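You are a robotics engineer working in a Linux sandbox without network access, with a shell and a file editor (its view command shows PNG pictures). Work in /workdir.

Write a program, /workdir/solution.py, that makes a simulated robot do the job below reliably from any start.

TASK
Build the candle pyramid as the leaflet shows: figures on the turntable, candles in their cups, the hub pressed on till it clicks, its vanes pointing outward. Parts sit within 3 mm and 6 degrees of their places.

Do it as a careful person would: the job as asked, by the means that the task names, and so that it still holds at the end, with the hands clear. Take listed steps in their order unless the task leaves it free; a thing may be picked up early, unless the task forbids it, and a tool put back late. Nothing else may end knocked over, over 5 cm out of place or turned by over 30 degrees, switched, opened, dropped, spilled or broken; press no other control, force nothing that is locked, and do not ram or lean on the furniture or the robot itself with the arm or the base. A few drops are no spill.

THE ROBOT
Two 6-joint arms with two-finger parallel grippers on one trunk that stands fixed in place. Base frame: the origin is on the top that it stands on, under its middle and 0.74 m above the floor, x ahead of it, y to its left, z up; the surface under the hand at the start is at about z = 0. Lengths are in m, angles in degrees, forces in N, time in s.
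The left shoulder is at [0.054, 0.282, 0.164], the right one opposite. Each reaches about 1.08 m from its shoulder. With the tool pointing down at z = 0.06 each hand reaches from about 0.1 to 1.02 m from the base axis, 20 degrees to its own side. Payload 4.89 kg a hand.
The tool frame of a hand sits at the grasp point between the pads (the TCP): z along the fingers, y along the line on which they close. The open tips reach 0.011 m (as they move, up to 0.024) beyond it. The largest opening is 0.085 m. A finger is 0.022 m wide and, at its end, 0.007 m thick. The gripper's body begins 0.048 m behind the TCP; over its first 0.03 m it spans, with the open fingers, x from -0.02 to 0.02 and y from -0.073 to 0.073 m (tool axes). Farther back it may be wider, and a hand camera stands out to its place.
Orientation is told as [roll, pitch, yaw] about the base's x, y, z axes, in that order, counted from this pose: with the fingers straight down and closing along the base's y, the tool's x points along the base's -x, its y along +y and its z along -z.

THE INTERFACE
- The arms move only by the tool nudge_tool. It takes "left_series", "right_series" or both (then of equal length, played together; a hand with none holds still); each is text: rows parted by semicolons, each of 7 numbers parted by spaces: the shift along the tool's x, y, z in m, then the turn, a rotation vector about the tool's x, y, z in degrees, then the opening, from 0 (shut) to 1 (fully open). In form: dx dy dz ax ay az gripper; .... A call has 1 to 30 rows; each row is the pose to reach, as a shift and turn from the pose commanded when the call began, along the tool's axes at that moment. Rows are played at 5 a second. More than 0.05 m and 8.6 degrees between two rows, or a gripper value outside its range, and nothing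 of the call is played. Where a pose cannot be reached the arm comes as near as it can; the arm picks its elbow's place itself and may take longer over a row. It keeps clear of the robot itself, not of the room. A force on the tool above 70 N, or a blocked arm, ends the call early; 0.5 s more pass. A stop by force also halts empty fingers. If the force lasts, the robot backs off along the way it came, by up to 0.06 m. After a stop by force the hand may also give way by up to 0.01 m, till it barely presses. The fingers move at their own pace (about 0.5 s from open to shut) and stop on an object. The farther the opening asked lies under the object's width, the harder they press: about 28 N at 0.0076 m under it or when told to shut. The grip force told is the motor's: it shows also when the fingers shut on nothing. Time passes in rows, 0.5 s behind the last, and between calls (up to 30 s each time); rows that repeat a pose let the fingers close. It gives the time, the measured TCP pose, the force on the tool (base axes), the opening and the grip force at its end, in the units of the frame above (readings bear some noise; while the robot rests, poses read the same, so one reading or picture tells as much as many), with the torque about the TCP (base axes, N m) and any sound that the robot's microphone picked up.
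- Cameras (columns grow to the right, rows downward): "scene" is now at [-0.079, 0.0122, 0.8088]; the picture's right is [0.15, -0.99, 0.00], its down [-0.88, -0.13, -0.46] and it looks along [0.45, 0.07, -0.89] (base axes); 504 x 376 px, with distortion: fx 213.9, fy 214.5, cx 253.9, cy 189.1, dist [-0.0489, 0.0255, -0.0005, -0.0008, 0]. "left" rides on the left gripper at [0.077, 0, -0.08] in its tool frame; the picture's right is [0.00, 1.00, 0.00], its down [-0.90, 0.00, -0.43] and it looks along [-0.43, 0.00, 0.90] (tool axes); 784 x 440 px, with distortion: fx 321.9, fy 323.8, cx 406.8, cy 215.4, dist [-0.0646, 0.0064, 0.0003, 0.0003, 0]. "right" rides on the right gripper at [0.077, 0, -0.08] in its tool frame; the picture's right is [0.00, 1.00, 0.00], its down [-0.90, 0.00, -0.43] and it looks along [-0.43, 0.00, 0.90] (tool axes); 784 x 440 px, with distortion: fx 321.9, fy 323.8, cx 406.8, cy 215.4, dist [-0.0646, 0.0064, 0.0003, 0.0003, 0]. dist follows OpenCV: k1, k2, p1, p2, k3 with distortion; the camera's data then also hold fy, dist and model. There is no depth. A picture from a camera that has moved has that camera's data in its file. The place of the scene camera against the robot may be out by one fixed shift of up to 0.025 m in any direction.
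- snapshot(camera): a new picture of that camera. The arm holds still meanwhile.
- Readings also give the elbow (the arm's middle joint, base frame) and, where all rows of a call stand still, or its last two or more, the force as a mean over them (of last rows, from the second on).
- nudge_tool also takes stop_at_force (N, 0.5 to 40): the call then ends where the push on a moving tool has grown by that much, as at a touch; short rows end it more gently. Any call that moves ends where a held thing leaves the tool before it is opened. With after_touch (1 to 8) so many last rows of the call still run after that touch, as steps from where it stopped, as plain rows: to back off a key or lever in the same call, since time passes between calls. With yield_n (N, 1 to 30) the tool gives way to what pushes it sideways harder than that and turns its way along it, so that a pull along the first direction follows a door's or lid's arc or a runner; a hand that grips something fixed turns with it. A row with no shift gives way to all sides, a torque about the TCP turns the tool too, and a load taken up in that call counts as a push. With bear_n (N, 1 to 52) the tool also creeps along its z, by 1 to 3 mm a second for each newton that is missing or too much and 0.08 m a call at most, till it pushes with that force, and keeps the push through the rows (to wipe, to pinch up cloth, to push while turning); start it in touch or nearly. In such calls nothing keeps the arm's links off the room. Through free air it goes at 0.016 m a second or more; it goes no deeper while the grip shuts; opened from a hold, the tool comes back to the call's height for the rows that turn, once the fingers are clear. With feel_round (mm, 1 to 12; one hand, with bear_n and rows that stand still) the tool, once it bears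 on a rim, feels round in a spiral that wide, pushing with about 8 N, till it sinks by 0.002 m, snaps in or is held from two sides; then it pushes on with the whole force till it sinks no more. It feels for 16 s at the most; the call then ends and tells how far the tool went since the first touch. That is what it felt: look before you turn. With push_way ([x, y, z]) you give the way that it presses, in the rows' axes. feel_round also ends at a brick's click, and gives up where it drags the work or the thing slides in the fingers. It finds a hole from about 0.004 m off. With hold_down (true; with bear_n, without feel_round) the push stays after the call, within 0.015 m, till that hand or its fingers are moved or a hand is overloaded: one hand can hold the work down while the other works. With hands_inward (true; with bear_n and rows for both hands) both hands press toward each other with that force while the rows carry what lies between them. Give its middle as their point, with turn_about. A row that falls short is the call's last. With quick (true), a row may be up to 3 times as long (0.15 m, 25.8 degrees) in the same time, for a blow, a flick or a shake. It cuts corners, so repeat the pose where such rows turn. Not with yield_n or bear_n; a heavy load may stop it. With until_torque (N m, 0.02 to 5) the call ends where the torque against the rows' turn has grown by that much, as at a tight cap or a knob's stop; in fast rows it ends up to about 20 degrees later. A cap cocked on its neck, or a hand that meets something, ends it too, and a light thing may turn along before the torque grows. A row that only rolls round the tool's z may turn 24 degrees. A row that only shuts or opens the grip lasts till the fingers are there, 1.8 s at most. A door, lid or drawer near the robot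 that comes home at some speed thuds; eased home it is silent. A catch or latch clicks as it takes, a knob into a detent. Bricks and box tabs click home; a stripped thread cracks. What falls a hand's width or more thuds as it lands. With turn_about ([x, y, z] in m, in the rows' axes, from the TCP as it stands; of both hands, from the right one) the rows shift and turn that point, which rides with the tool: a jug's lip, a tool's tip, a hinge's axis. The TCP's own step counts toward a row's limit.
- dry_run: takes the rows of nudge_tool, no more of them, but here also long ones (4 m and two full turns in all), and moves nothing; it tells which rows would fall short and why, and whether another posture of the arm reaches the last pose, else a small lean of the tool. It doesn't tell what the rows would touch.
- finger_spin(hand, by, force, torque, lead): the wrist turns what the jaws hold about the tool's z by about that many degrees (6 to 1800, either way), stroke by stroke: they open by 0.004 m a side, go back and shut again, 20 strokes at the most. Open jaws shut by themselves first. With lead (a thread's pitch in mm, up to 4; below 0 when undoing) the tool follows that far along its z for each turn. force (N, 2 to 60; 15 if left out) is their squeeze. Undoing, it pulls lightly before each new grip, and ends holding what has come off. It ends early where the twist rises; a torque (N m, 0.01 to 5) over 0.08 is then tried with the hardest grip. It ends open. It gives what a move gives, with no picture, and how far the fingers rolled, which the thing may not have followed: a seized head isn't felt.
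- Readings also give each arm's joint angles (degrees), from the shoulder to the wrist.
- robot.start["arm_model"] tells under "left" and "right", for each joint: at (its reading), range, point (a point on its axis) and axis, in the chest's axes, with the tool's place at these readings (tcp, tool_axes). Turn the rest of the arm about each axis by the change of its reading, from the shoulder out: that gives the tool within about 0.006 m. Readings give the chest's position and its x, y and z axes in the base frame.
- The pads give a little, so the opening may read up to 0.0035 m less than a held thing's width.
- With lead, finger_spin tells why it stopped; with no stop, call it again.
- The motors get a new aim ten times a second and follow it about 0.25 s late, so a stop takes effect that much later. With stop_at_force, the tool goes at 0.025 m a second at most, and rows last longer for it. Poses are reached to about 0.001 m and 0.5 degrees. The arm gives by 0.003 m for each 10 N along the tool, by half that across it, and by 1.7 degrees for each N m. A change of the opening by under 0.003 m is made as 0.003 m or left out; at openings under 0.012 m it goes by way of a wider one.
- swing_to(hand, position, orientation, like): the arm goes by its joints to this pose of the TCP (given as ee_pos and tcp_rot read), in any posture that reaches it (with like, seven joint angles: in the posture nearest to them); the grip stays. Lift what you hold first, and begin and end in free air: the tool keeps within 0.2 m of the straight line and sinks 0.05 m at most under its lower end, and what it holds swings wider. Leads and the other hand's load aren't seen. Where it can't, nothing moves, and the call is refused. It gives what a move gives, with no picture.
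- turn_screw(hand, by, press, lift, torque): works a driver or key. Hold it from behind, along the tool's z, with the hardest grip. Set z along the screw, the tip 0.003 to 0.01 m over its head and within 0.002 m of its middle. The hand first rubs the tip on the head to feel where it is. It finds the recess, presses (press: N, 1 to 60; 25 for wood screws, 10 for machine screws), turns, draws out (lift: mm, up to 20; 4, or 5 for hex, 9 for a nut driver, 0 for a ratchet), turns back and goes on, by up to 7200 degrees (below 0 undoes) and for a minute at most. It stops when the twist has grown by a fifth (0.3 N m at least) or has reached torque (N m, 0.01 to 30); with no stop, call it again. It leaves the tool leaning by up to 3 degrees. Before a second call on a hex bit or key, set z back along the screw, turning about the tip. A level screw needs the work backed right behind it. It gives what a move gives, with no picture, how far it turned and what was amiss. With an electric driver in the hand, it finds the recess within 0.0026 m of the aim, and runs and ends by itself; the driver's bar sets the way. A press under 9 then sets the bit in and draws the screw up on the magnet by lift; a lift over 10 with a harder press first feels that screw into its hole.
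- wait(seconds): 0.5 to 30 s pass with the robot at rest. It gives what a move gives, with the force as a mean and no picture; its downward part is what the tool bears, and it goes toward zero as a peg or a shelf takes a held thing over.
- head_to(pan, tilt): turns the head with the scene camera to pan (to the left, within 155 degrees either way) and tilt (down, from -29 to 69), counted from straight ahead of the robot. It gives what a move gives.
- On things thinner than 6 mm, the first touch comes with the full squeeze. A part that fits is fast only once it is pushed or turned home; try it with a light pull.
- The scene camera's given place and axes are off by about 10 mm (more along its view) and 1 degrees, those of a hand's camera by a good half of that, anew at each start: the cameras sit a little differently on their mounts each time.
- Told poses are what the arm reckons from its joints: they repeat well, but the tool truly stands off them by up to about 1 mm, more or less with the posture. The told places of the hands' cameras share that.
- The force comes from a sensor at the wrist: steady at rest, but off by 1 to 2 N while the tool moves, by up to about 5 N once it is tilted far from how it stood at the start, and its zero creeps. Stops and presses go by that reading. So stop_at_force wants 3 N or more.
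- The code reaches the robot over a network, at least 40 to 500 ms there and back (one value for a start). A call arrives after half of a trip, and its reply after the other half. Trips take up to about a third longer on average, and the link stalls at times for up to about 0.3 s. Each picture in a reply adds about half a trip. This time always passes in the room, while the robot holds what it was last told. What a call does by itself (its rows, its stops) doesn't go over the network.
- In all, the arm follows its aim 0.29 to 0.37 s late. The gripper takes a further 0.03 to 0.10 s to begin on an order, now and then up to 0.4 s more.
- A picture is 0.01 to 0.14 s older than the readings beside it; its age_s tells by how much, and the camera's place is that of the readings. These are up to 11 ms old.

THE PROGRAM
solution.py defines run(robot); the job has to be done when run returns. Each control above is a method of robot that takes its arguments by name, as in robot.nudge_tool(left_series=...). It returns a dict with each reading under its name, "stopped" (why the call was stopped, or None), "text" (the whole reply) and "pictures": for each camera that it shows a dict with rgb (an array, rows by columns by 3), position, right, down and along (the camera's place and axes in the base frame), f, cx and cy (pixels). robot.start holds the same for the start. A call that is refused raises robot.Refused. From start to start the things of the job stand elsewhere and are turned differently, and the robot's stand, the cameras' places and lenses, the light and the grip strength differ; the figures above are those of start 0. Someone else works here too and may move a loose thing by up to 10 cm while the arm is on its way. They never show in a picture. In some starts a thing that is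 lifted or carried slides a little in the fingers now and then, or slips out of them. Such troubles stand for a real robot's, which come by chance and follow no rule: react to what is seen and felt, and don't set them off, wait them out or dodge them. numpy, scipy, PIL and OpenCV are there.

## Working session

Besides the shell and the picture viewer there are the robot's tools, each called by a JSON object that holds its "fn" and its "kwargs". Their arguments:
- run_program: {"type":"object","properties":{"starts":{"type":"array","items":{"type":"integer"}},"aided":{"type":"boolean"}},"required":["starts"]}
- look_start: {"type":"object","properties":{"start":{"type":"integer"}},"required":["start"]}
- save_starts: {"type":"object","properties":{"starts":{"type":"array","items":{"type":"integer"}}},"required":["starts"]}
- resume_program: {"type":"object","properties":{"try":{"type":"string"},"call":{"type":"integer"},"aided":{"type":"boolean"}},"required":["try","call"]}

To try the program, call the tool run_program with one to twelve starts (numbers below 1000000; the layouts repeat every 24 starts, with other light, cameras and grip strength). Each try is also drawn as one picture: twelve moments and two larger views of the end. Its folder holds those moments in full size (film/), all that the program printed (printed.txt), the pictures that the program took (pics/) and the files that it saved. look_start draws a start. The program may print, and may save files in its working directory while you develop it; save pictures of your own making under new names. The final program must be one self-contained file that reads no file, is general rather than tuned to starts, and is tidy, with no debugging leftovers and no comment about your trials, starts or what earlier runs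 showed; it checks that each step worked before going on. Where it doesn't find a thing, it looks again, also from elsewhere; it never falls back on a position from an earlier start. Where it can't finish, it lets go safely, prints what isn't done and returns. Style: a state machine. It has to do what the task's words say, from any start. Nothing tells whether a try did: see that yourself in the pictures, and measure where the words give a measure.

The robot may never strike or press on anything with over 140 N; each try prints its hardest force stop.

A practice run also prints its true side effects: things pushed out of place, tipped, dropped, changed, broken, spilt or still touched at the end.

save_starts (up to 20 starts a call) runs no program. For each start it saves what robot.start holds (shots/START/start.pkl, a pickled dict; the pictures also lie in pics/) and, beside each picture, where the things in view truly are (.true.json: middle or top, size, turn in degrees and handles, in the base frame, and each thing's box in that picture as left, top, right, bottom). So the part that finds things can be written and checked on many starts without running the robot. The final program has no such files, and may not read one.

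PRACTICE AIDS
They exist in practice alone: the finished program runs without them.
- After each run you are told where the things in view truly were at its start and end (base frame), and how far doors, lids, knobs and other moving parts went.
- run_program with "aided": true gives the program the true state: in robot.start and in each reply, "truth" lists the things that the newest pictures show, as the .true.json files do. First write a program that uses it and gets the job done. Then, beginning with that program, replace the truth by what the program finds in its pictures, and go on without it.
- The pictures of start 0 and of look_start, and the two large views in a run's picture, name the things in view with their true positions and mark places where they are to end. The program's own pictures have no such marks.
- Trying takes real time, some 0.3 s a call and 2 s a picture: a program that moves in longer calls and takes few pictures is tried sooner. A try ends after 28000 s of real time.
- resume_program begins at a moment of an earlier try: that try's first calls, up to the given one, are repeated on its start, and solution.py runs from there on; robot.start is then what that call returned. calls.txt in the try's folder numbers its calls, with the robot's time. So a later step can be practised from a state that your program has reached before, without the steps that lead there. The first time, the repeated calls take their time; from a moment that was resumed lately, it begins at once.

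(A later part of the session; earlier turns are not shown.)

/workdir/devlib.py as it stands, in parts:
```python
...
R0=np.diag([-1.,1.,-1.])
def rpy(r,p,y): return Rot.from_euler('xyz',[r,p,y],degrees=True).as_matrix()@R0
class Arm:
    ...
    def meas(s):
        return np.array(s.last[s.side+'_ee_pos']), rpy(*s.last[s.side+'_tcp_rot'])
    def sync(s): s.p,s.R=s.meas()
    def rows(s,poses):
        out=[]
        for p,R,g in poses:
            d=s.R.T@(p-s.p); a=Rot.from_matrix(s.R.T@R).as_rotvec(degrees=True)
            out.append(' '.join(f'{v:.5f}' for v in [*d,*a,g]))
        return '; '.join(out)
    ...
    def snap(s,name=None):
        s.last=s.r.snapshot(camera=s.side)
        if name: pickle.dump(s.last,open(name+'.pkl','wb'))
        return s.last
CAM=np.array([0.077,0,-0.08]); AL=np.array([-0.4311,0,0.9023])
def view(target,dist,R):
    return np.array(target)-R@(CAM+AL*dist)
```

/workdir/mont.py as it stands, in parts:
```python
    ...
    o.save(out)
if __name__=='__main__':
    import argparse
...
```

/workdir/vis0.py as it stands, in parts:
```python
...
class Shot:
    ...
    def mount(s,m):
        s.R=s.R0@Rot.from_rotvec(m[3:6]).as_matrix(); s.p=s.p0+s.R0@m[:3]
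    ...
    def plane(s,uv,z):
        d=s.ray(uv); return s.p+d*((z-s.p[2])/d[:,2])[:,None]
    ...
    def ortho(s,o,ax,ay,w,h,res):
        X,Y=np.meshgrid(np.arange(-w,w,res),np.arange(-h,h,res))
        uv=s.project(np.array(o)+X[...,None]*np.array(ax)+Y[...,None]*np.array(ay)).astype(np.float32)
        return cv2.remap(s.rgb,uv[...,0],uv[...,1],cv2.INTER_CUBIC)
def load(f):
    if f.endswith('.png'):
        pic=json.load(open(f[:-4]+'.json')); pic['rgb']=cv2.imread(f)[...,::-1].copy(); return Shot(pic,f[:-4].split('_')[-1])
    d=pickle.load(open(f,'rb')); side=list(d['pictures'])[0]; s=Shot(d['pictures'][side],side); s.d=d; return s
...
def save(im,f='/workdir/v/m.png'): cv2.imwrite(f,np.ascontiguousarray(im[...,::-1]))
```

View /workdir/v/m.png

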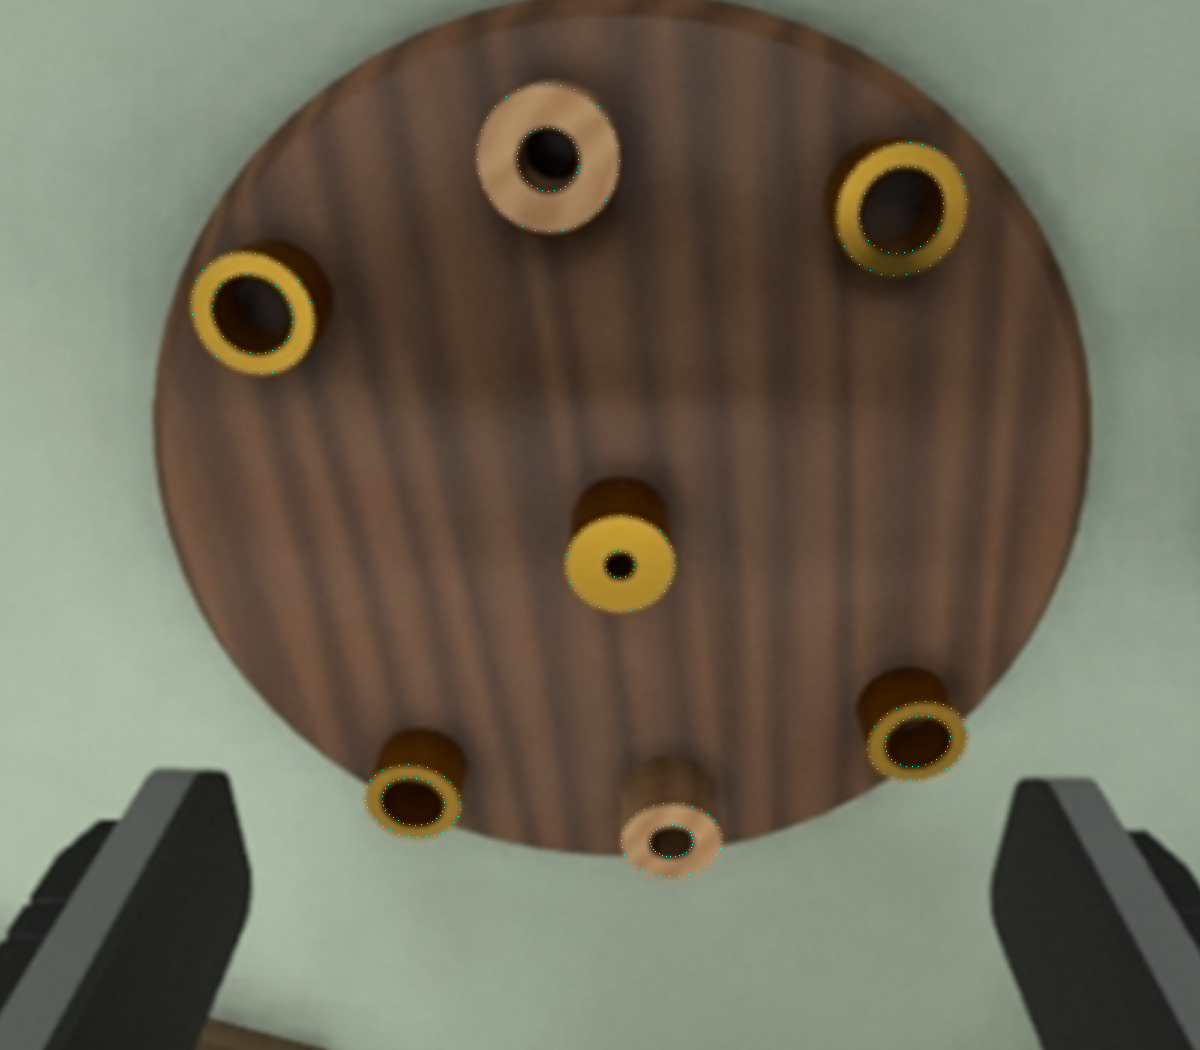

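```bash
cd /workdir && cat > t.py <<'EOF'
from vis0 import *
x=np.load('cal0.npy')
s=load('runs/004_start0/hub0.pkl'); s.mount(x[6:12])
print(s.plane([[783-(1178-784),439-(1142-880)]],0.024))
from devlib import *
a=np.radians(25.5)
C=np.array([[0,1,0],[-np.cos(a),0,-np.sin(a)],[-np.sin(a),0,np.cos(a)]]).T
for f in sorted(glob.glob('runs/005_start0/base_*.pkl')):
    s=load(f); R=s.R0@C.T; p=s.p0-R@CAM
    print(s.side,(p-s.d[s.side+'_ee_pos'])*1e3,Rot.from_matrix(R@rpy(*s.d[s.side+'_tcp_rot']).T).as_rotvec(degrees=True),p,Rot.from_matrix(R@R0).as_euler('xyz',degrees=True))
EOF
python3 t.py
cat >> devlib.py <<'EOF'
def ypr(yaw,pitch=0,roll=0): return rpy(roll,pitch,yaw)
class Hand(Arm):
    def __init__(s,robot,side):
        super().__init__(robot,side); s.a=np.array(robot.start[side+'_tcp_rot'][::-1],float)
    def go(s,p=None,a=None,g=None,step=0.04,ang=8,hold=0,**kw):
        p=s.p if p is None else np.array(p,float); a=s.a if a is None else np.array(list(a)+[0]*(3-len(a)),float); g=s.g if g is None else g
        n=max(1,int(np.ceil(np.linalg.norm(p-s.p)/step)),int(np.ceil(np.abs(a-s.a).sum()/ang)))
        poses=[(s.p+(p-s.p)*k/n, ypr(*(s.a+(a-s.a)*k/n)),g) for k in range(1,n+1)]+[(p,ypr(*a),g)]*hold
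        s.a=a
        for i in range(0,len(poses),30):
            ch=poses[i:i+30]
            s.last=s.r.nudge_tool(**{s.side+'_series':s.rows(ch)},**kw)
            s.p,s.R,s.g=ch[-1]
            if s.last['stopped'] or np.linalg.norm(s.meas()[0]-s.p)>0.006:
                print('STOP',s.last['stopped'],s.p,s.meas()[0]); s.sync(); break
        return s.last
    def say(s,t=''):
        r=s.last; print(t,r['t'],*[r.get(s.side+'_'+k) for k in ['ee_pos','tcp_rot','contact_force','mean force','moment','grip_width','gripper_force']],r['stopped'],{k:v for k,v in r.items() if not k.startswith(('left_','right_','chest','head','left j','right j')) and k not in('t','text','stopped','pictures','truth')})
EOF
cat > solution.py <<'EOF'
import sys; sys.path.insert(0,'/workdir')
from devlib import *
def run(robot):
    L=Hand(robot,'left'); R=Hand(robot,'right')
    L.go([0.40,0.30,0.36]); R.go([0.35,-0.35,0.36])
    def show(H,O,name,p,a,drop,dist,z=0.30):
        sg=1 if H is L else -1
        H.go([p[0],p[1],0.36],a,0.9 if name=='hub' else 0.5); H.go([p[0],p[1],p[2]+0.02]); H.go(p,hold=1); H.go(g=0,hold=3); H.say(name)
        H.go([p[0],p[1],p[2]+0.04],step=0.01); H.go([p[0],p[1],0.42])
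        Q=np.array([0.36,0.0,0.36])
        H.go(Q,[-90*sg,0],hold=1)
        oa=[90*sg,-64.5]
        O.go(view(Q-[0,0,drop],dist+0.1,ypr(*oa)),oa,hold=2);O.snap(name+'_far')
        O.go(view(Q-[0,0,drop],dist,ypr(*oa)),oa,hold=2); O.snap(name+'_a'); H.snap(name+'_own')
        H.go(Q,[0,0],hold=2); O.snap(name+'_b')
        if drop<0.06:
            O.go(view(Q-[0,0,drop],dist+0.02,ypr(*oa)),oa,hold=2)
            H.go(Q-[0,0,0.02],[-90*sg,-55],hold=2); O.snap(name+'_c')
        O.go(view(Q+[0,0,0.04],dist+0.12,ypr(*oa)),oa,hold=2)
        if name=='candle':
            for y in (0,90,-90):
                H.go(Q,[y,0],hold=2); O.snap(f'hand{y}')
        H.go([p[0],p[1],0.42],a); H.go([p[0],p[1],p[2]+0.03]); H.go(p,step=0.005,stop_at_force=6); H.say('back'); H.go(g=0.9 if name=='hub' else 0.5,hold=2); H.go([p[0],p[1],0.36])
    show(L,R,'tt',[0.26,0.225,0.195],[0,0],0.11,0.2)
    show(L,R,'post',[0.403,0.387,0.175],[-74,0],0.1,0.18)
    show(L,R,'candle',[0.44,0.254,0.07],[16,0],0.04,0.15)
    show(L,R,'snow',[0.237,0.323,0.032],[-110,0],0.03,0.15)
    show(L,R,'fir',[0.176,0.497,0.034],[-130,0],0.03,0.15)
    L.go([0.40,0.30,0.36],[0,0]); R.go([0.35,-0.35,0.36],[0,0])
    show(R,L,'bar',[0.353,-0.367,0.027],[-53,0],0.03,0.2)
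    show(R,L,'hub',[0.2145,-0.3895,0.027],[90,0],0.03,0.16)
    c,s=np.cos(np.radians(-22)),np.sin(np.radians(-22))
    show(R,L,'vane',[0.519-0.03*c,-0.153-0.03*s,0.05],[-22,16],0.03,0.19)
EOF
```

```text
[[ 0.2174 -0.4092  0.024 ]]
left [ 0.0468 -0.3822 -0.2216] [ 0.0638 -0.0387  0.0973] [0.3149 0.0447 0.1148] [ 0.1704 24.9613  0.127 ]
left [ 0.0271 -0.3327 -0.0701] [ 0.0619 -0.0477  0.0897] [0.2716 0.045  0.121 ] [-0.0381  0.0522  0.0898]
left [ 0.0894 -0.5751 -0.2825] [ 0.0713 -0.0526  0.0807] [0.2598 0.0666 0.1654] [  0.1876  -0.087  -44.8194]
left [ 0.0669 -0.514  -0.1349] [ 0.0584 -0.0378  0.0783] [0.2811 0.0285 0.217 ] [ -0.0595  20.1583 -89.8077]
left [ 0.4064 -0.8093 -0.3329] [ 0.1155 -0.0943  0.0334] [0.3032 0.0658 0.1653] [  -0.1144    0.2484 -134.7666]
left [-0.2671 -0.6053 -0.3693] [ 0.0213 -0.0191  0.1264] [0.289  0.0531 0.1202] [ -0.2284  -0.0967 144.8264]
left [-0.1489 -0.7572 -0.2193] [ 0.0517 -0.0061  0.044 ] [0.2913 0.0595 0.1201] [  -0.15      0.0145 -170.456 ]
left [-0.1965 -0.4856  0.044 ] [ 0.1042 -0.0345  0.0453] [0.3057 0.0336 0.1158] [ -4.0045  -8.0365 142.2599]
left [-0.0271 -0.5886 -0.2231] [ 0.0532 -0.0904  0.0768] [0.312  0.0207 0.2319] [ -3.7988   6.837  141.165 ]
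right [-0.3116 -0.9244  0.0614] [ 0.0858 -0.0704  0.0291] [0.3142 0.0439 0.115 ] [ 0.0945 24.8296  0.0688]
right [-0.6017 -0.6162 -0.0002] [0.0513 0.0008 0.0989] [0.2706 0.0438 0.1213] [0.2513 0.0007 0.0989]
right [-0.4966 -0.8571  0.0357] [ 0.0156 -0.0208  0.0708] [0.2737 0.038  0.1209] [ 0.2964 -0.0257 44.8708]
right [-0.5849 -0.9084 -0.0183] [ 0.0091 -0.0371  0.1235] [0.2799 0.035  0.1205] [ 0.063  -0.2091 89.9236]
right [-0.571  -1.0049  0.0811] [ 0.0277 -0.048   0.089 ] [0.2866 0.0374 0.1209] [ -0.1535   0.0143 134.989 ]
right [-0.309  -0.6571  0.0081] [ 0.1394 -0.0612  0.1064] [0.271  0.053  0.1657] [   0.1484    0.1432 -133.4936]
right [-0.5653 -0.7303 -0.0136] [ 0.0853 -0.0034  0.1178] [0.2958 0.0803 0.1197] [   0.5437   -0.1358 -133.482 ]
right [-0.2707 -0.7973 -0.2471] [ 0.1446 -0.0542  0.0457] [0.2936 0.078  0.2368] [   0.4387   14.9427 -133.0701]
right [-0.5798 -0.7506 -0.2396] [ 0.1216 -0.0752  0.128 ] [0.3647 0.1579 0.168 ] [   1.27     14.74   -133.3796]
```

```bash
cd /workdir && sed -i 's/\[0.2145,-0.3895,0.027\]/[0.2178,-0.4085,0.027]/' solution.py
```

```text
(no output)
```

{"fn": "run_program", "kwargs": {"starts": [0]}}

```text
start 0: the program crashed; ended at 176 s after 96 calls; force stops 0; side effects: none; picture: runs/006_start0/film.png
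truly, at the start (base frame, m): pyramid base middle [0.281, 0.045, 0.017], turned 9.0 degrees; turntable middle [0.26, 0.225, 0.108], turned -90.0 degrees; snowman middle [0.237, 0.323, 0.023], turned -175.0 degrees; turned post middle [0.391, 0.431, 0.093], turned -74.0 degrees; turned post middle [0.403, 0.387, 0.093], turned -74.0 degrees; small candle middle [0.415, 0.343, 0.044], turned -74.0 degrees; small candle middle [0.428, 0.298, 0.044], turned -74.0 degrees; small candle middle [0.44, 0.254, 0.044], turned -74.0 degrees; small candle middle [0.452, 0.21, 0.044], turned -74.0 degrees; crossbar middle [0.353, -0.367, 0.006], turned -53.0 degrees; fan vane middle [0.256, -0.165, 0.018], turned -28.0 degrees; fan vane middle [0.228, -0.22, 0.018], turned -28.0 degrees; fan vane middle [0.199, -0.275, 0.018], turned -28.0 degrees; fan vane middle [0.542, -0.095, 0.018], turned -22.0 degrees; fan vane middle [0.519, -0.153, 0.018], turned -22.0 degrees; fan vane middle [0.496, -0.21, 0.018], turned -21.0 degrees
truly, at the end (base frame, m): pyramid base middle [0.281, 0.045, 0.017], turned 9.0 degrees; turntable middle [0.26, 0.225, 0.108], turned -90.0 degrees; turned fir middle [0.176, 0.497, 0.028], turned 179.0 degrees; snowman middle [0.237, 0.323, 0.023], turned -175.0 degrees; turned post middle [0.391, 0.431, 0.093], turned -74.0 degrees; turned post middle [0.403, 0.387, 0.093], turned -75.0 degrees; small candle middle [0.415, 0.343, 0.044], turned -74.0 degrees; small candle middle [0.428, 0.298, 0.044], turned -74.0 degrees; small candle middle [0.44, 0.254, 0.044], turned -75.0 degrees; small candle middle [0.452, 0.21, 0.044], turned -74.0 degrees; crossbar middle [0.353, -0.367, 0.006], turned -53.0 degrees; fan vane middle [0.256, -0.165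, 0.018], turned -28.0 degrees; fan vane middle [0.228, -0.22, 0.018], turned -28.0 degrees; fan vane middle [0.199, -0.275, 0.018], turned -28.0 degrees; fan vane middle [0.542, -0.095, 0.018], turned -22.0 degrees; fan vane middle [0.519, -0.153, 0.018], turned -22.0 degrees
tt 9.8 [0.2599, 0.2251, 0.195] [0.0, 0.0, 0.0] [0.3, 0.3, 1.1] [0.29, 0.12, 0.83] [-0.03, 0.05, 0.06] 0.006 25.7 None {}
back 35.8 [0.2604, 0.2251, 0.1948] [0.0, 0.1, -0.2] [0.1, 0.4, 0.0] None [-0.03, 0.01, 0.01] 0.006 26.5 None {}
post 46.5 [0.4025, 0.3872, 0.1755] [-0.1, 0.2, -73.8] [0.2, 0.0, 1.2] [0.18, 0.1, 0.9] [0.02, 0.0, 0.03] 0.016 27.9 None {}
back 70.2 [0.403, 0.3873, 0.1755] [0.1, -0.3, -73.9] [0.0, -0.1, 0.9] None [-0.02, 0.05, 0.04] 0.016 27.3 None {}
candle 81.7 [0.4401, 0.2539, 0.0701] [0.2, 0.1, 15.9] [0.1, -0.1, 0.9] [0.17, -0.08, 0.61] [0.04, -0.01, 0.01] 0.014 27.7 None {}
back 128.5 [0.44, 0.2542, 0.0704] [-0.2, 0.2, 15.8] [-0.3, -0.3, 2.3] None [0.07, -0.01, 0.04] 0.014 27.5 None {}
STOP None [0.237 0.323 0.052] [0.2365 0.3233 0.0703]
STOP None [0.237 0.323 0.032] [0.2366 0.3233 0.0704]
snow 141.6 [0.2366, 0.3233, 0.0703] [0.0, -0.1, -110.0] [-0.1, 0.3, 0.4] [0.01, 0.41, 0.21] [-0.03, -0.03, 0.02] 0.0 22.2 None {}
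STOP None [0.237 0.323 0.062] [0.2378 0.3226 0.0703]
STOP None [0.237 0.323 0.032] [0.2376 0.3227 0.0694]
back 170.3 [0.2376, 0.3227, 0.0694] [-0.2, 0.1, -109.9] [0.7, 0.2, 0.1] None [-0.01, 0.1, 0.04] 0.0 22.9 None {'left hand out of reach, approached as far as the arm can': "row 1 (row 1: the arm would meet the robot's body; short by 0.004 m and 0.0 degrees)"}
STOP None [0.176 0.497 0.36 ] [0.2099 0.4035 0.36  ]
Traceback (most recent call last):
  File "solution.py", line 28, in run
    show(L,R,'fir',[0.176,0.497,0.034],[-130,0],0.03,0.15)
    ~~~~^^^^^^^^^^^^^^^^^^^^^^^^^^^^^^^^^^^^^^^^^^^^^^^^^^
  File "solution.py", line 8, in show
    H.go([p[0],p[1],0.36],a,0.9 if name=='hub' else 0.5); H.go([p[0],p[1],p[2]+0.02]); H.go(p,hold=1); H.go(g=0,hold=3); H.say(name)
                                                          ~~~~^^^^^^^^^^^^^^^^^^^^^^^
  File "/workdir/devlib.py", line 47, in go
    s.last=s.r.nudge_tool(**{s.side+'_series':s.rows(ch)},**kw)
           ~~~~~~~~~~~~~~^^^^^^^^^^^^^^^^^^^^^^^^^^^^^^^^^^^^^^
Refused: row 1 steps farther than a row can; nothing moved
```

```bash
cd /workdir && cat > pm.py <<'EOF'
import sys
from vis0 import *
def pm(files,out='/workdir/v/m.png',cols=2,rot=True,crop=None,scale=1):
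    ims=[]
    for f in files:
        im=load(f).rgb
        if rot: im=im[::-1,::-1]
        if crop: im=im[crop[1]:crop[3],crop[0]:crop[2]]
        im=cv2.resize(np.ascontiguousarray(im),None,fx=scale,fy=scale,interpolation=cv2.INTER_CUBIC)
        cv2.putText(im,f.split('/')[-1],(3,12),0,0.45,(255,255,0)); ims.append(im)
    while len(ims)%cols: ims.append(ims[0]*0)
    save(np.vstack([np.hstack(ims[i:i+cols]) for i in range(0,len(ims),cols)]),out)
if __name__=='__main__':
    import argparse
    a=argparse.ArgumentParser();a.add_argument('f',nargs='+');a.add_argument('-o',default='/workdir/v/m.png');a.add_argument('-c',type=int,default=2);a.add_argument('-s',type=float,default=1);a.add_argument('--crop',type=int,nargs=4)
    a=a.parse_args();pm(a.f,a.o,a.c,True,a.crop,a.s)
EOF
cd runs/006_start0; python3 ../../pm.py tt_a.pkl tt_own.pkl post_a.pkl post_own.pkl candle_a.pkl candle_own.pkl hand0.pkl hand90.pkl hand-90.pkl -c 3 --crop 130 0 650 440
```

```text
(no output)
```

View /workdir/v/m.png

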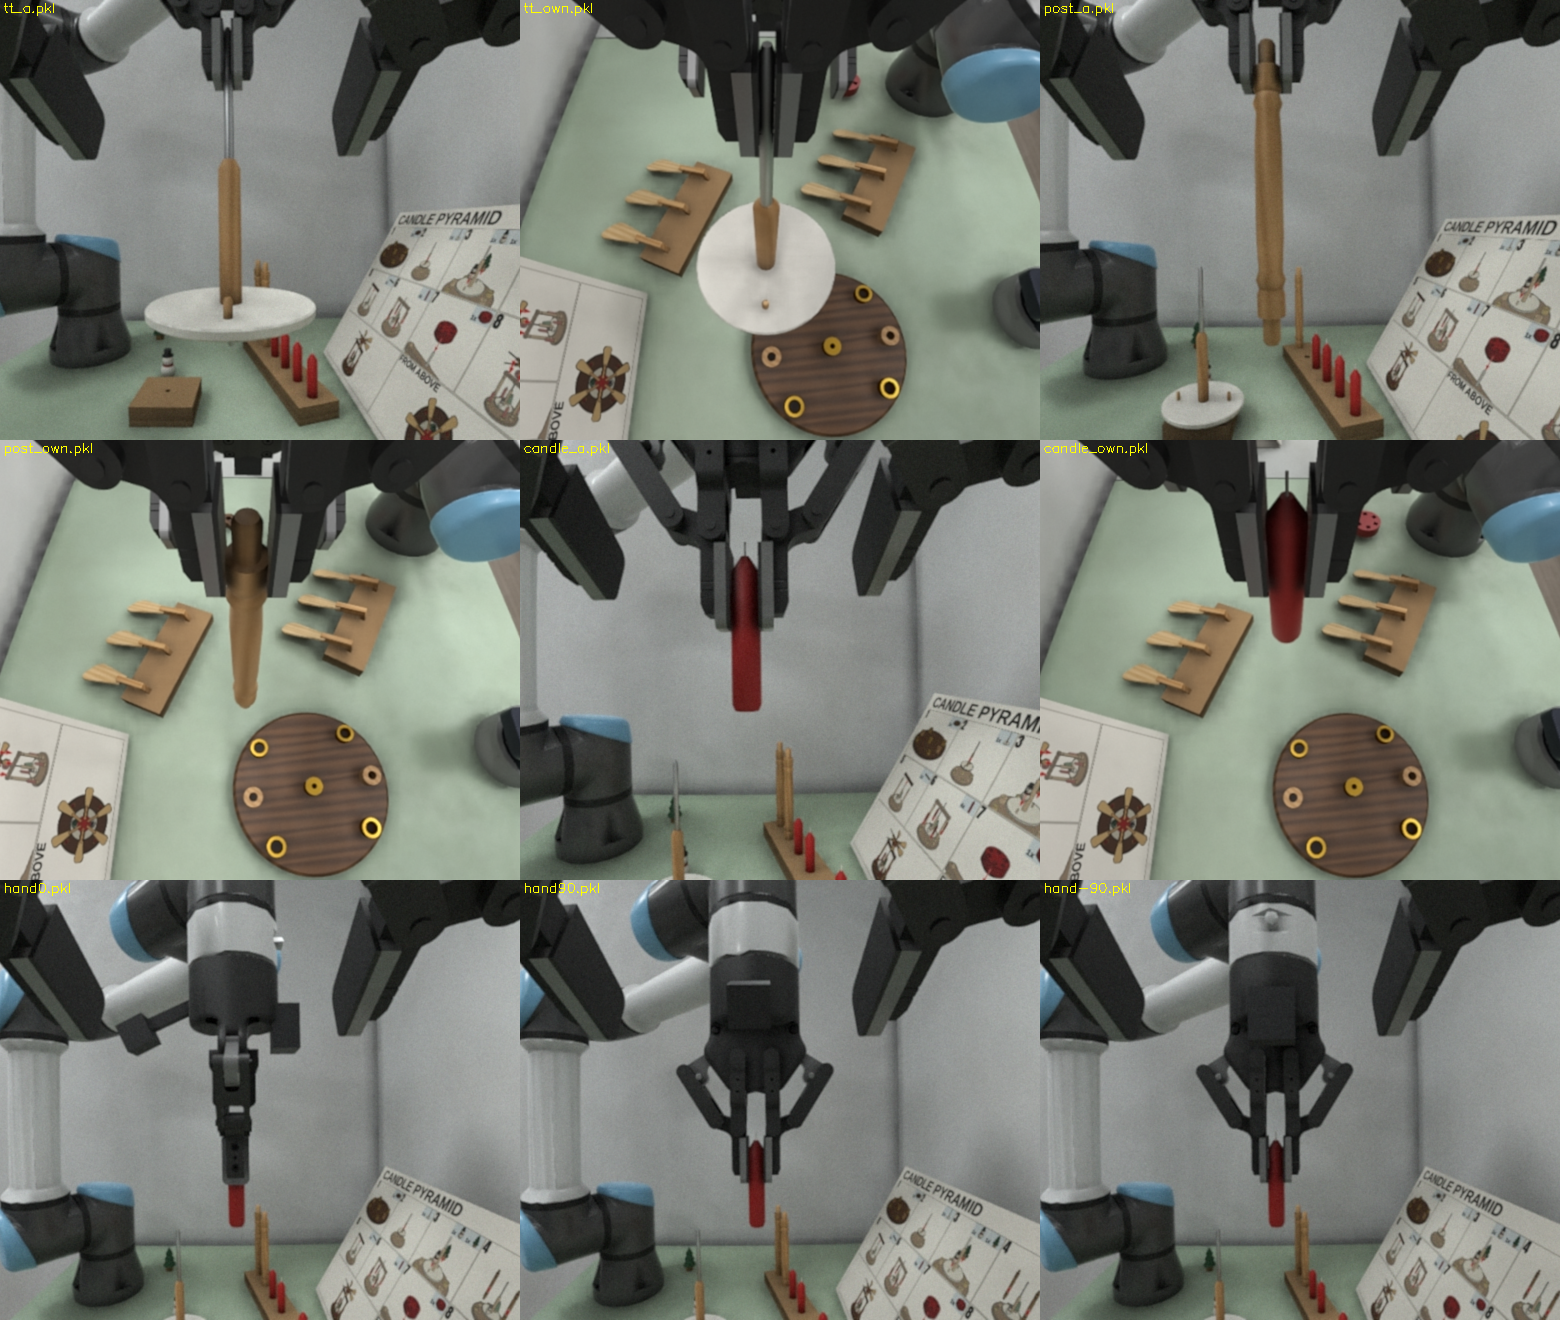

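```bash
cd /workdir && cat >> vis0.py <<'EOF'
def grid(s,o,ax,ay,w,h,res,step=0.01):
    im=s.ortho(o,ax,ay,w,h,res).copy(); ov=im.copy()
    for k in np.arange(-int(w/step),int(w/step)+1):
        u=int(round((k*step+w)/res)); cv2.line(ov,(u,0),(u,9999),(0,255,255),1); cv2.putText(im,str(int(round(k*step*1000))),(u+1,10),0,0.33,(255,255,0))
    for k in np.arange(-int(h/step),int(h/step)+1):
        v=int(round((k*step+h)/res)); cv2.line(ov,(0,v),(9999,v),(0,255,255),1); cv2.putText(im,str(-int(round(k*step*1000))),(1,v-1),0,0.33,(255,255,0))
    return cv2.addWeighted(im,0.8,ov,0.2,0)
def hs(l):
    h=max(i.shape[0] for i in l); return np.hstack([np.pad(i,((0,h-i.shape[0]),(0,4),(0,0))) for i in l])
def vs(l):
    h=max(i.shape[1] for i in l); return np.vstack([np.pad(i,((0,4),(0,h-i.shape[1]),(0,0))) for i in l])
def ld0(f):
    x=np.load('/workdir/cal0.npy'); s=load(f); s.mount(x[:6] if s.side=='left' else x[6:12]); return s
EOF
cat > t.py <<'EOF'
from vis0 import *
D='runs/006_start0/'
X=[1,0,0];Z=[0,0,-1]
save(hs([grid(ld0(D+'tt_a.pkl'),[0.36,0,0.36-0.187+0.1],X,Z,0.056,0.105,0.0002),grid(ld0(D+'post_a.pkl'),[0.36,0,0.36-0.167+0.1],X,Z,0.02,0.105,0.0002),grid(ld0(D+'candle_a.pkl'),[0.36,0,0.36-0.062+0.04],X,Z,0.025,0.05,0.0001)]),'v/a.png')
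save(hs([grid(ld0(D+'hand0.pkl'),[0.36,0,0.46],X,Z,0.12,0.15,0.0004),grid(ld0(D+'hand90.pkl'),[0.36,0,0.46],X,Z,0.12,0.15,0.0004)]),'v/b.png')
EOF
python3 t.py
```

```text
(no output)
```

View /workdir/v/a.png

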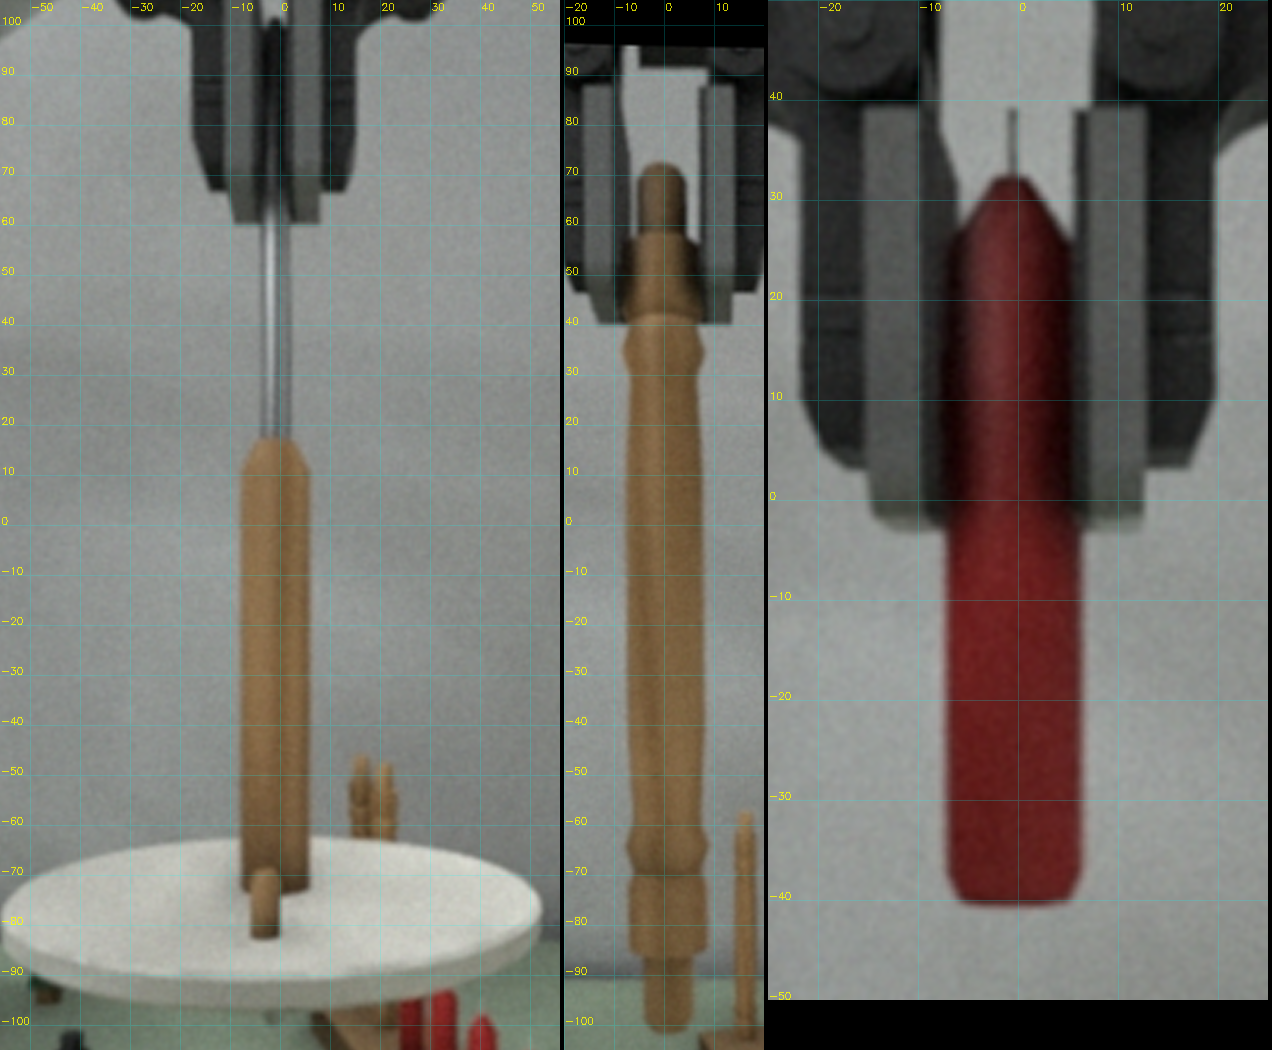

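View /workdir/v/b.png

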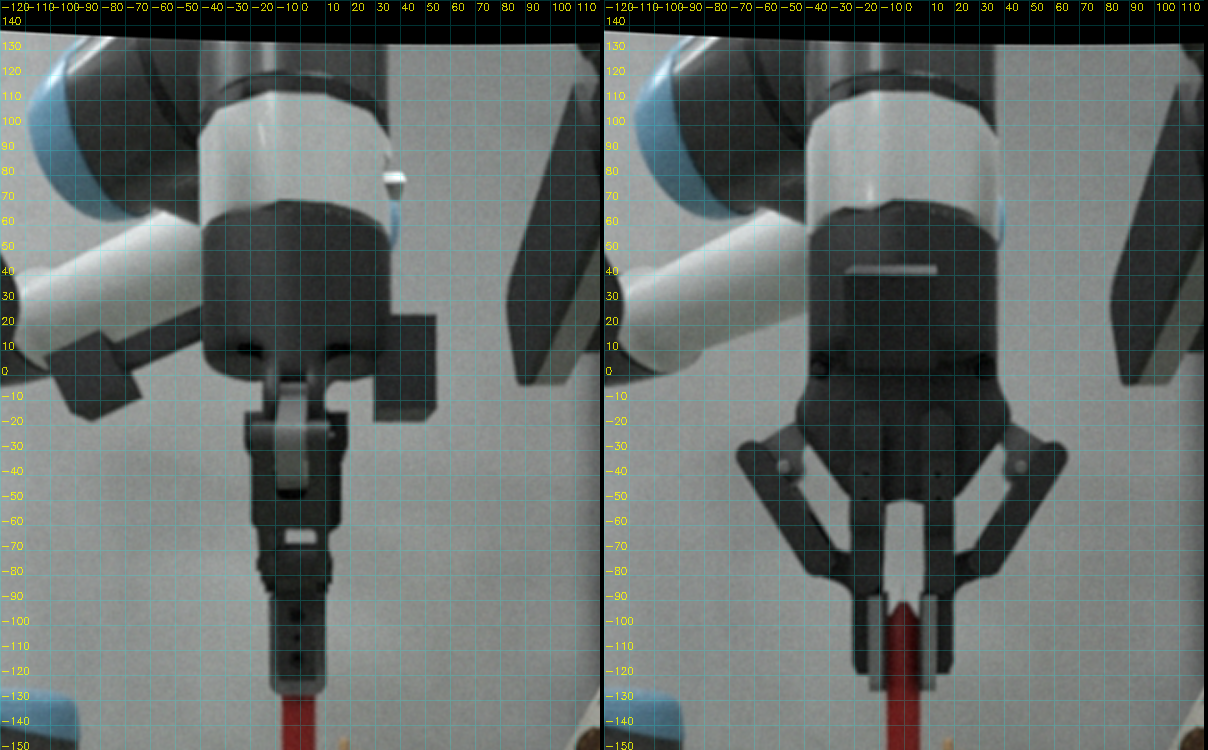

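```bash
cd /workdir && python3 - <<'EOF'
s=open('solution.py').read()
i=s.index("    show(L,R,'tt'"); j=s.index("    L.go([0.40,0.30,0.36],[0,0]);")
s=s[:i]+"""    show(L,R,'tt',[0.26,0.225,0.195],[0,0],0.185,0.19)
    R.go([0.35,-0.35,0.36],[0,0])
    def look(H,name,t,d,a):
        p=view(t,d,ypr(*a)); H.go([p[0],p[1],0.33],a); H.go(p,hold=2); H.snap(name); H.go([p[0],p[1],0.33])
    look(L,'tip',[0.26,0.225,0.19],0.14,[-150,-64.5])
    look(L,'snow',[0.237,0.323,0.025],0.16,[-150,-25])
    look(L,'fir',[0.176,0.497,0.03],0.17,[-150,-50])
"""+s[j:]
open('solution.py','w').write(s)
s=open('devlib.py').read()
s=s.replace("s.p,s.meas()[0]); s.sync(); break","s.p,s.meas()[0]); s.say(); s.sync(); m=np.array(s.last[s.side+'_tcp_rot'][::-1]); s.a=s.a+(m-s.a+180)%360-180; break")
open('devlib.py','w').write(s)
EOF
```

```text
(no output)
```

{"fn": "run_program", "kwargs": {"starts": [0]}}

```text
start 0: the program ran to its end; ended at 209 s after 106 calls; force stops 0; side effects: none; picture: runs/007_start0/film.png
truly, at the start (base frame, m): pyramid base middle [0.281, 0.045, 0.017], turned 9.0 degrees; turntable middle [0.26, 0.225, 0.108], turned -90.0 degrees; snowman middle [0.237, 0.323, 0.023], turned -175.0 degrees; turned post middle [0.391, 0.431, 0.093], turned -74.0 degrees; turned post middle [0.403, 0.387, 0.093], turned -74.0 degrees; small candle middle [0.415, 0.343, 0.044], turned -74.0 degrees; small candle middle [0.428, 0.298, 0.044], turned -74.0 degrees; small candle middle [0.44, 0.254, 0.044], turned -74.0 degrees; small candle middle [0.452, 0.21, 0.044], turned -74.0 degrees; crossbar middle [0.353, -0.367, 0.006], turned -53.0 degrees; fan vane middle [0.256, -0.165, 0.018], turned -28.0 degrees; fan vane middle [0.228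, -0.22, 0.018], turned -28.0 degrees; fan vane middle [0.199, -0.275, 0.018], turned -28.0 degrees; fan vane middle [0.542, -0.095, 0.018], turned -22.0 degrees; fan vane middle [0.519, -0.153, 0.018], turned -22.0 degrees; fan vane middle [0.496, -0.21, 0.018], turned -21.0 degrees
truly, at the end (base frame, m): pyramid base middle [0.281, 0.045, 0.017], turned 9.0 degrees; turntable middle [0.26, 0.225, 0.108], turned -90.0 degrees; turned post middle [0.391, 0.431, 0.093], turned -74.0 degrees; turned post middle [0.403, 0.387, 0.093], turned -74.0 degrees; small candle middle [0.415, 0.343, 0.044], turned -74.0 degrees; small candle middle [0.428, 0.298, 0.044], turned -74.0 degrees; small candle middle [0.44, 0.254, 0.044], turned -74.0 degrees; small candle middle [0.452, 0.21, 0.044], turned -74.0 degrees; crossbar middle [0.353, -0.367, 0.006], turned -53.0 degrees; fan vane middle [0.256, -0.165, 0.018], turned -28.0 degrees; fan vane middle [0.228, -0.22, 0.018], turned -28.0 degrees; fan vane middle [0.199, -0.275, 0.018], turned -28.0 degrees; fan vane middle [0.542, -0.095, 0.018], turned -22.0 degrees; fan vane middle [0.519, -0.154, 0.018], turned -22.0 degrees; fan vane middle [0.497, -0.21, 0.018], turned -22.0 degrees; fan hub middle [0.217, -0.408, 0.012], turned 94.0 degrees
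s)'}
bar 77.1 [0.3525, -0.3666, 0.0279] [0.0, 0.0, -52.9] [-0.4, 0.3, 0.8] [-0.38, 0.35, 0.56] [0.0, -0.06, 0.01] 0.0248 27.6 None {}
back 116.1 [0.3533, -0.3667, 0.0278] [0.1, -0.1, -53.0] [-0.4, 0.0, 1.5] None [0.06, 0.08, 0.04] 0.0248 27.7 None {}
STOP None [ 0.2178 -0.4085  0.047 ] [ 0.218  -0.4087  0.2418]
 126.2 [0.218, -0.4087, 0.2418] [0.0, -0.2, 90.0] [-0.4, 0.5, 0.3] None [-0.05, -0.05, -0.01] 0.0767 0.0 None {'right hand out of reach, approached as far as the arm can': "row 4 (row 4: the arm would meet the robot's body; short by 0.038 m and 0.0 degrees)"}
STOP None [ 0.2178 -0.4085  0.027 ] [ 0.218  -0.4087  0.2419]
 127.1 [0.218, -0.4087, 0.2419] [-0.1, -0.2, 90.0] [-0.4, 0.4, 0.0] None [-0.04, -0.04, 0.01] 0.0767 0.1 None {'right hand out of reach, approached as far as the arm can': "row 1 (row 1: the arm would meet the robot's body; short by 0.036 m and 0.0 degrees)"}
hub 129.3 [0.218, -0.4087, 0.2418] [0.0, -0.2, 90.0] [-0.2, 0.3, -0.1] [-0.34, 0.34, 0.08] [-0.01, -0.02, -0.01] 0.0 22.6 None {}
STOP None [ 0.2178 -0.4085  0.067 ] [ 0.218  -0.4089  0.2375]
 130.2 [0.218, -0.4089, 0.2375] [0.0, -0.2, 90.0] [-0.3, 0.1, -0.1] None [-0.01, -0.01, -0.01] 0.0 22.4 None {'right hand out of reach, approached as far as the arm can': "row 1 (row 1: the arm would meet the robot's body; short by 0.006 m and 0.0 degrees)"}
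STOP None [ 0.2178 -0.4085  0.057 ] [ 0.218  -0.4082  0.2374]
 156.4 [0.218, -0.4082, 0.2374] [0.1, 0.0, 90.1] [-0.2, 0.3, 0.2] None [-0.06, -0.02, -0.01] 0.0 22.3 None {'right hand out of reach, approached as far as the arm can': "row 6 (row 6: the arm would meet the robot's body; short by 0.035 m and 0.0 degrees)"}
STOP None [ 0.21786047 -0.4084093   0.0906093 ] [ 0.218  -0.4082  0.2375]
 157.4 [0.218, -0.4082, 0.2375] [0.1, 0.0, 90.1] [0.0, -0.1, 0.2] None [0.0, 0.0, 0.0] 0.0 22.2 None {'right hand out of reach, approached as far as the arm can': "row 1 (row 1: the arm would meet the robot's body; short by 0.005 m and 0.0 degrees)"}
back 157.4 [0.218, -0.4082, 0.2375] [0.1, 0.0, 90.1] [0.0, -0.1, 0.2] None [0.0, 0.0, 0.0] 0.0 22.2 None {'right hand out of reach, approached as far as the arm can': "row 1 (row 1: the arm would meet the robot's body; short by 0.005 m and 0.0 degrees)"}
vane 170.4 [0.4912, -0.1421, 0.0499] [-0.2, 15.7, -22.0] [-0.2, 0.3, 1.0] [-0.29, 0.37, 0.83] [-0.04, -0.04, -0.02] 0.008 27.9 None {}
back 204.7 [0.4914, -0.1424, 0.0508] [-0.3, 15.3, -22.1] [-2.1, 1.0, 5.0] None [-0.14, -0.23, -0.04] 0.008 28.3 None {}
```

```bash
cd /workdir && head -12 runs/007_start0/printed.txt | cut -c1-330; cat > t.py <<'EOF'
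from vis0 import *
D='runs/007_start0/'
X=[1,0,0];Z=[0,0,-1];Xn=[-1,0,0]
def side(f,o,w,h,res):
    s=ld0(D+f); d=np.array(o)-s.p; ax=np.array([d[1],-d[0],0]); ax/=np.linalg.norm(ax); return grid(s,o,ax,Z,w,h,res)
save(vs([hs([grid(ld0(D+'tt_a.pkl'),[0.36,0,0.36-0.187+0.02],X,Z,0.056,0.03,0.00015),grid(ld0(D+'tt_b.pkl'),[0.36,0,0.36-0.187+0.02],X,Z,0.056,0.03,0.00015)]),
 hs([side('tip.pkl',[0.26,0.225,0.188],0.015,0.03,0.00012),side('snow.pkl',[0.237,0.323,0.02],0.02,0.035,0.00012),side('fir.pkl',[0.176,0.497,0.03],0.02,0.035,0.00012)])]),'v/a.png')
save(vs([hs([grid(ld0(D+'vane_b.pkl'),[0.39,0,0.34],X,Z,0.065,0.035,0.00015),grid(ld0(D+'vane_a.pkl'),[0.36,0,0.34],X,Z,0.03,0.035,0.00015)]),hs([load(D+f).rgb[::-1,::-1][:,130:650] for f in ['vane_own.pkl','vane_c.pkl','bar_own.pkl']]),hs([load(D+f).rgb[::-1,::-1][:,130:650] for f in ['bar_b.pkl','bar_c.pkl','fir.pkl']])]),'v/b.png')
EOF
python3 t.py
```

```text
tt 9.8 [0.2599, 0.2251, 0.195] [0.0, 0.0, 0.0] [0.3, 0.3, 1.1] [0.29, 0.12, 0.83] [-0.03, 0.05, 0.06] 0.006 25.7 None {}
back 36.2 [0.2603, 0.2252, 0.1949] [0.0, 0.1, -0.2] [-0.1, 0.2, 0.9] None [0.01, -0.01, 0.03] 0.006 26.7 None {}
STOP None [0.2226217  0.52391705 0.33      ] [0.2519 0.3516 0.3293]
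 61.3 [0.2519, 0.3516, 0.3293] [-0.5, -27.5, -149.7] [1.1, 0.6, -0.7] None [-0.05, 0.16, 0.03] 0.0428 0.1 None {'left hand out of reach, approached as far as the arm can': 'row 1 (row 1: joint 6 at its end (1 is at the shoulder); short by 0.02 m and 2.0 degrees)'}
STOP None [0.2226217  0.52391705 0.08001915] [0.2511 0.3555 0.3223]
 62.3 [0.2511, 0.3555, 0.3223] [-0.5, -27.5, -149.6] [1.3, 1.2, -0.9] None [-0.13, 0.21, 0.05] 0.0428 0.2 None {'left hand out of reach, approached as far as the arm can': 'row 1 (row 1: joint 6 at its end (1 is at the shoulder); short by 0.03 m and 0.0 degrees)'}
STOP None [0.2226217  0.52391705 0.33      ] [0.2516 0.3575 0.3222]
 63.4 [0.2516, 0.3575, 0.3222] [-1.1, -27.7, -149.0] [1.2, 0.4, -0.8] None [-0.03, 0.2, -0.02] 0.0428 0.0 None {'left hand out of reach, approached as far as the arm can': 'row 1 (row 1: joint 6 at its end (1 is at the shoulder); short by 0.032 m and 0.0 degrees)'}
bar 77.1 [0.3525, -0.3666, 0.0279] [0.0, 0.0, -52.9] [-0.4, 0.3, 0.8] [-0.38, 0.35, 0.56] [0.0, -0.06, 0.01] 0.0248 27.6 None {}
back 116.1 [0.3533, -0.3667, 0.0278] [0.1, -0.1, -53.0] [-0.4, 0.0, 1.5] None [0.06, 0.08, 0.04] 0.0248 27.7 None {}
STOP None [ 0.2178 -0.4085  0.047 ] [ 0.218  -0.4087  0.2418]
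 126.2 [0.218, -0.4087, 0.2418] [0.0, -0.2, 90.0] [-0.4, 0.5, 0.3] None [-0.05, -0.05, -0.01] 0.0767 0.0 None {'right hand out of reach, approached as far as the arm can': "row 4 (row 4: the arm would meet the robot's body; short by 0.038 m and 0.0 degrees)"}
```

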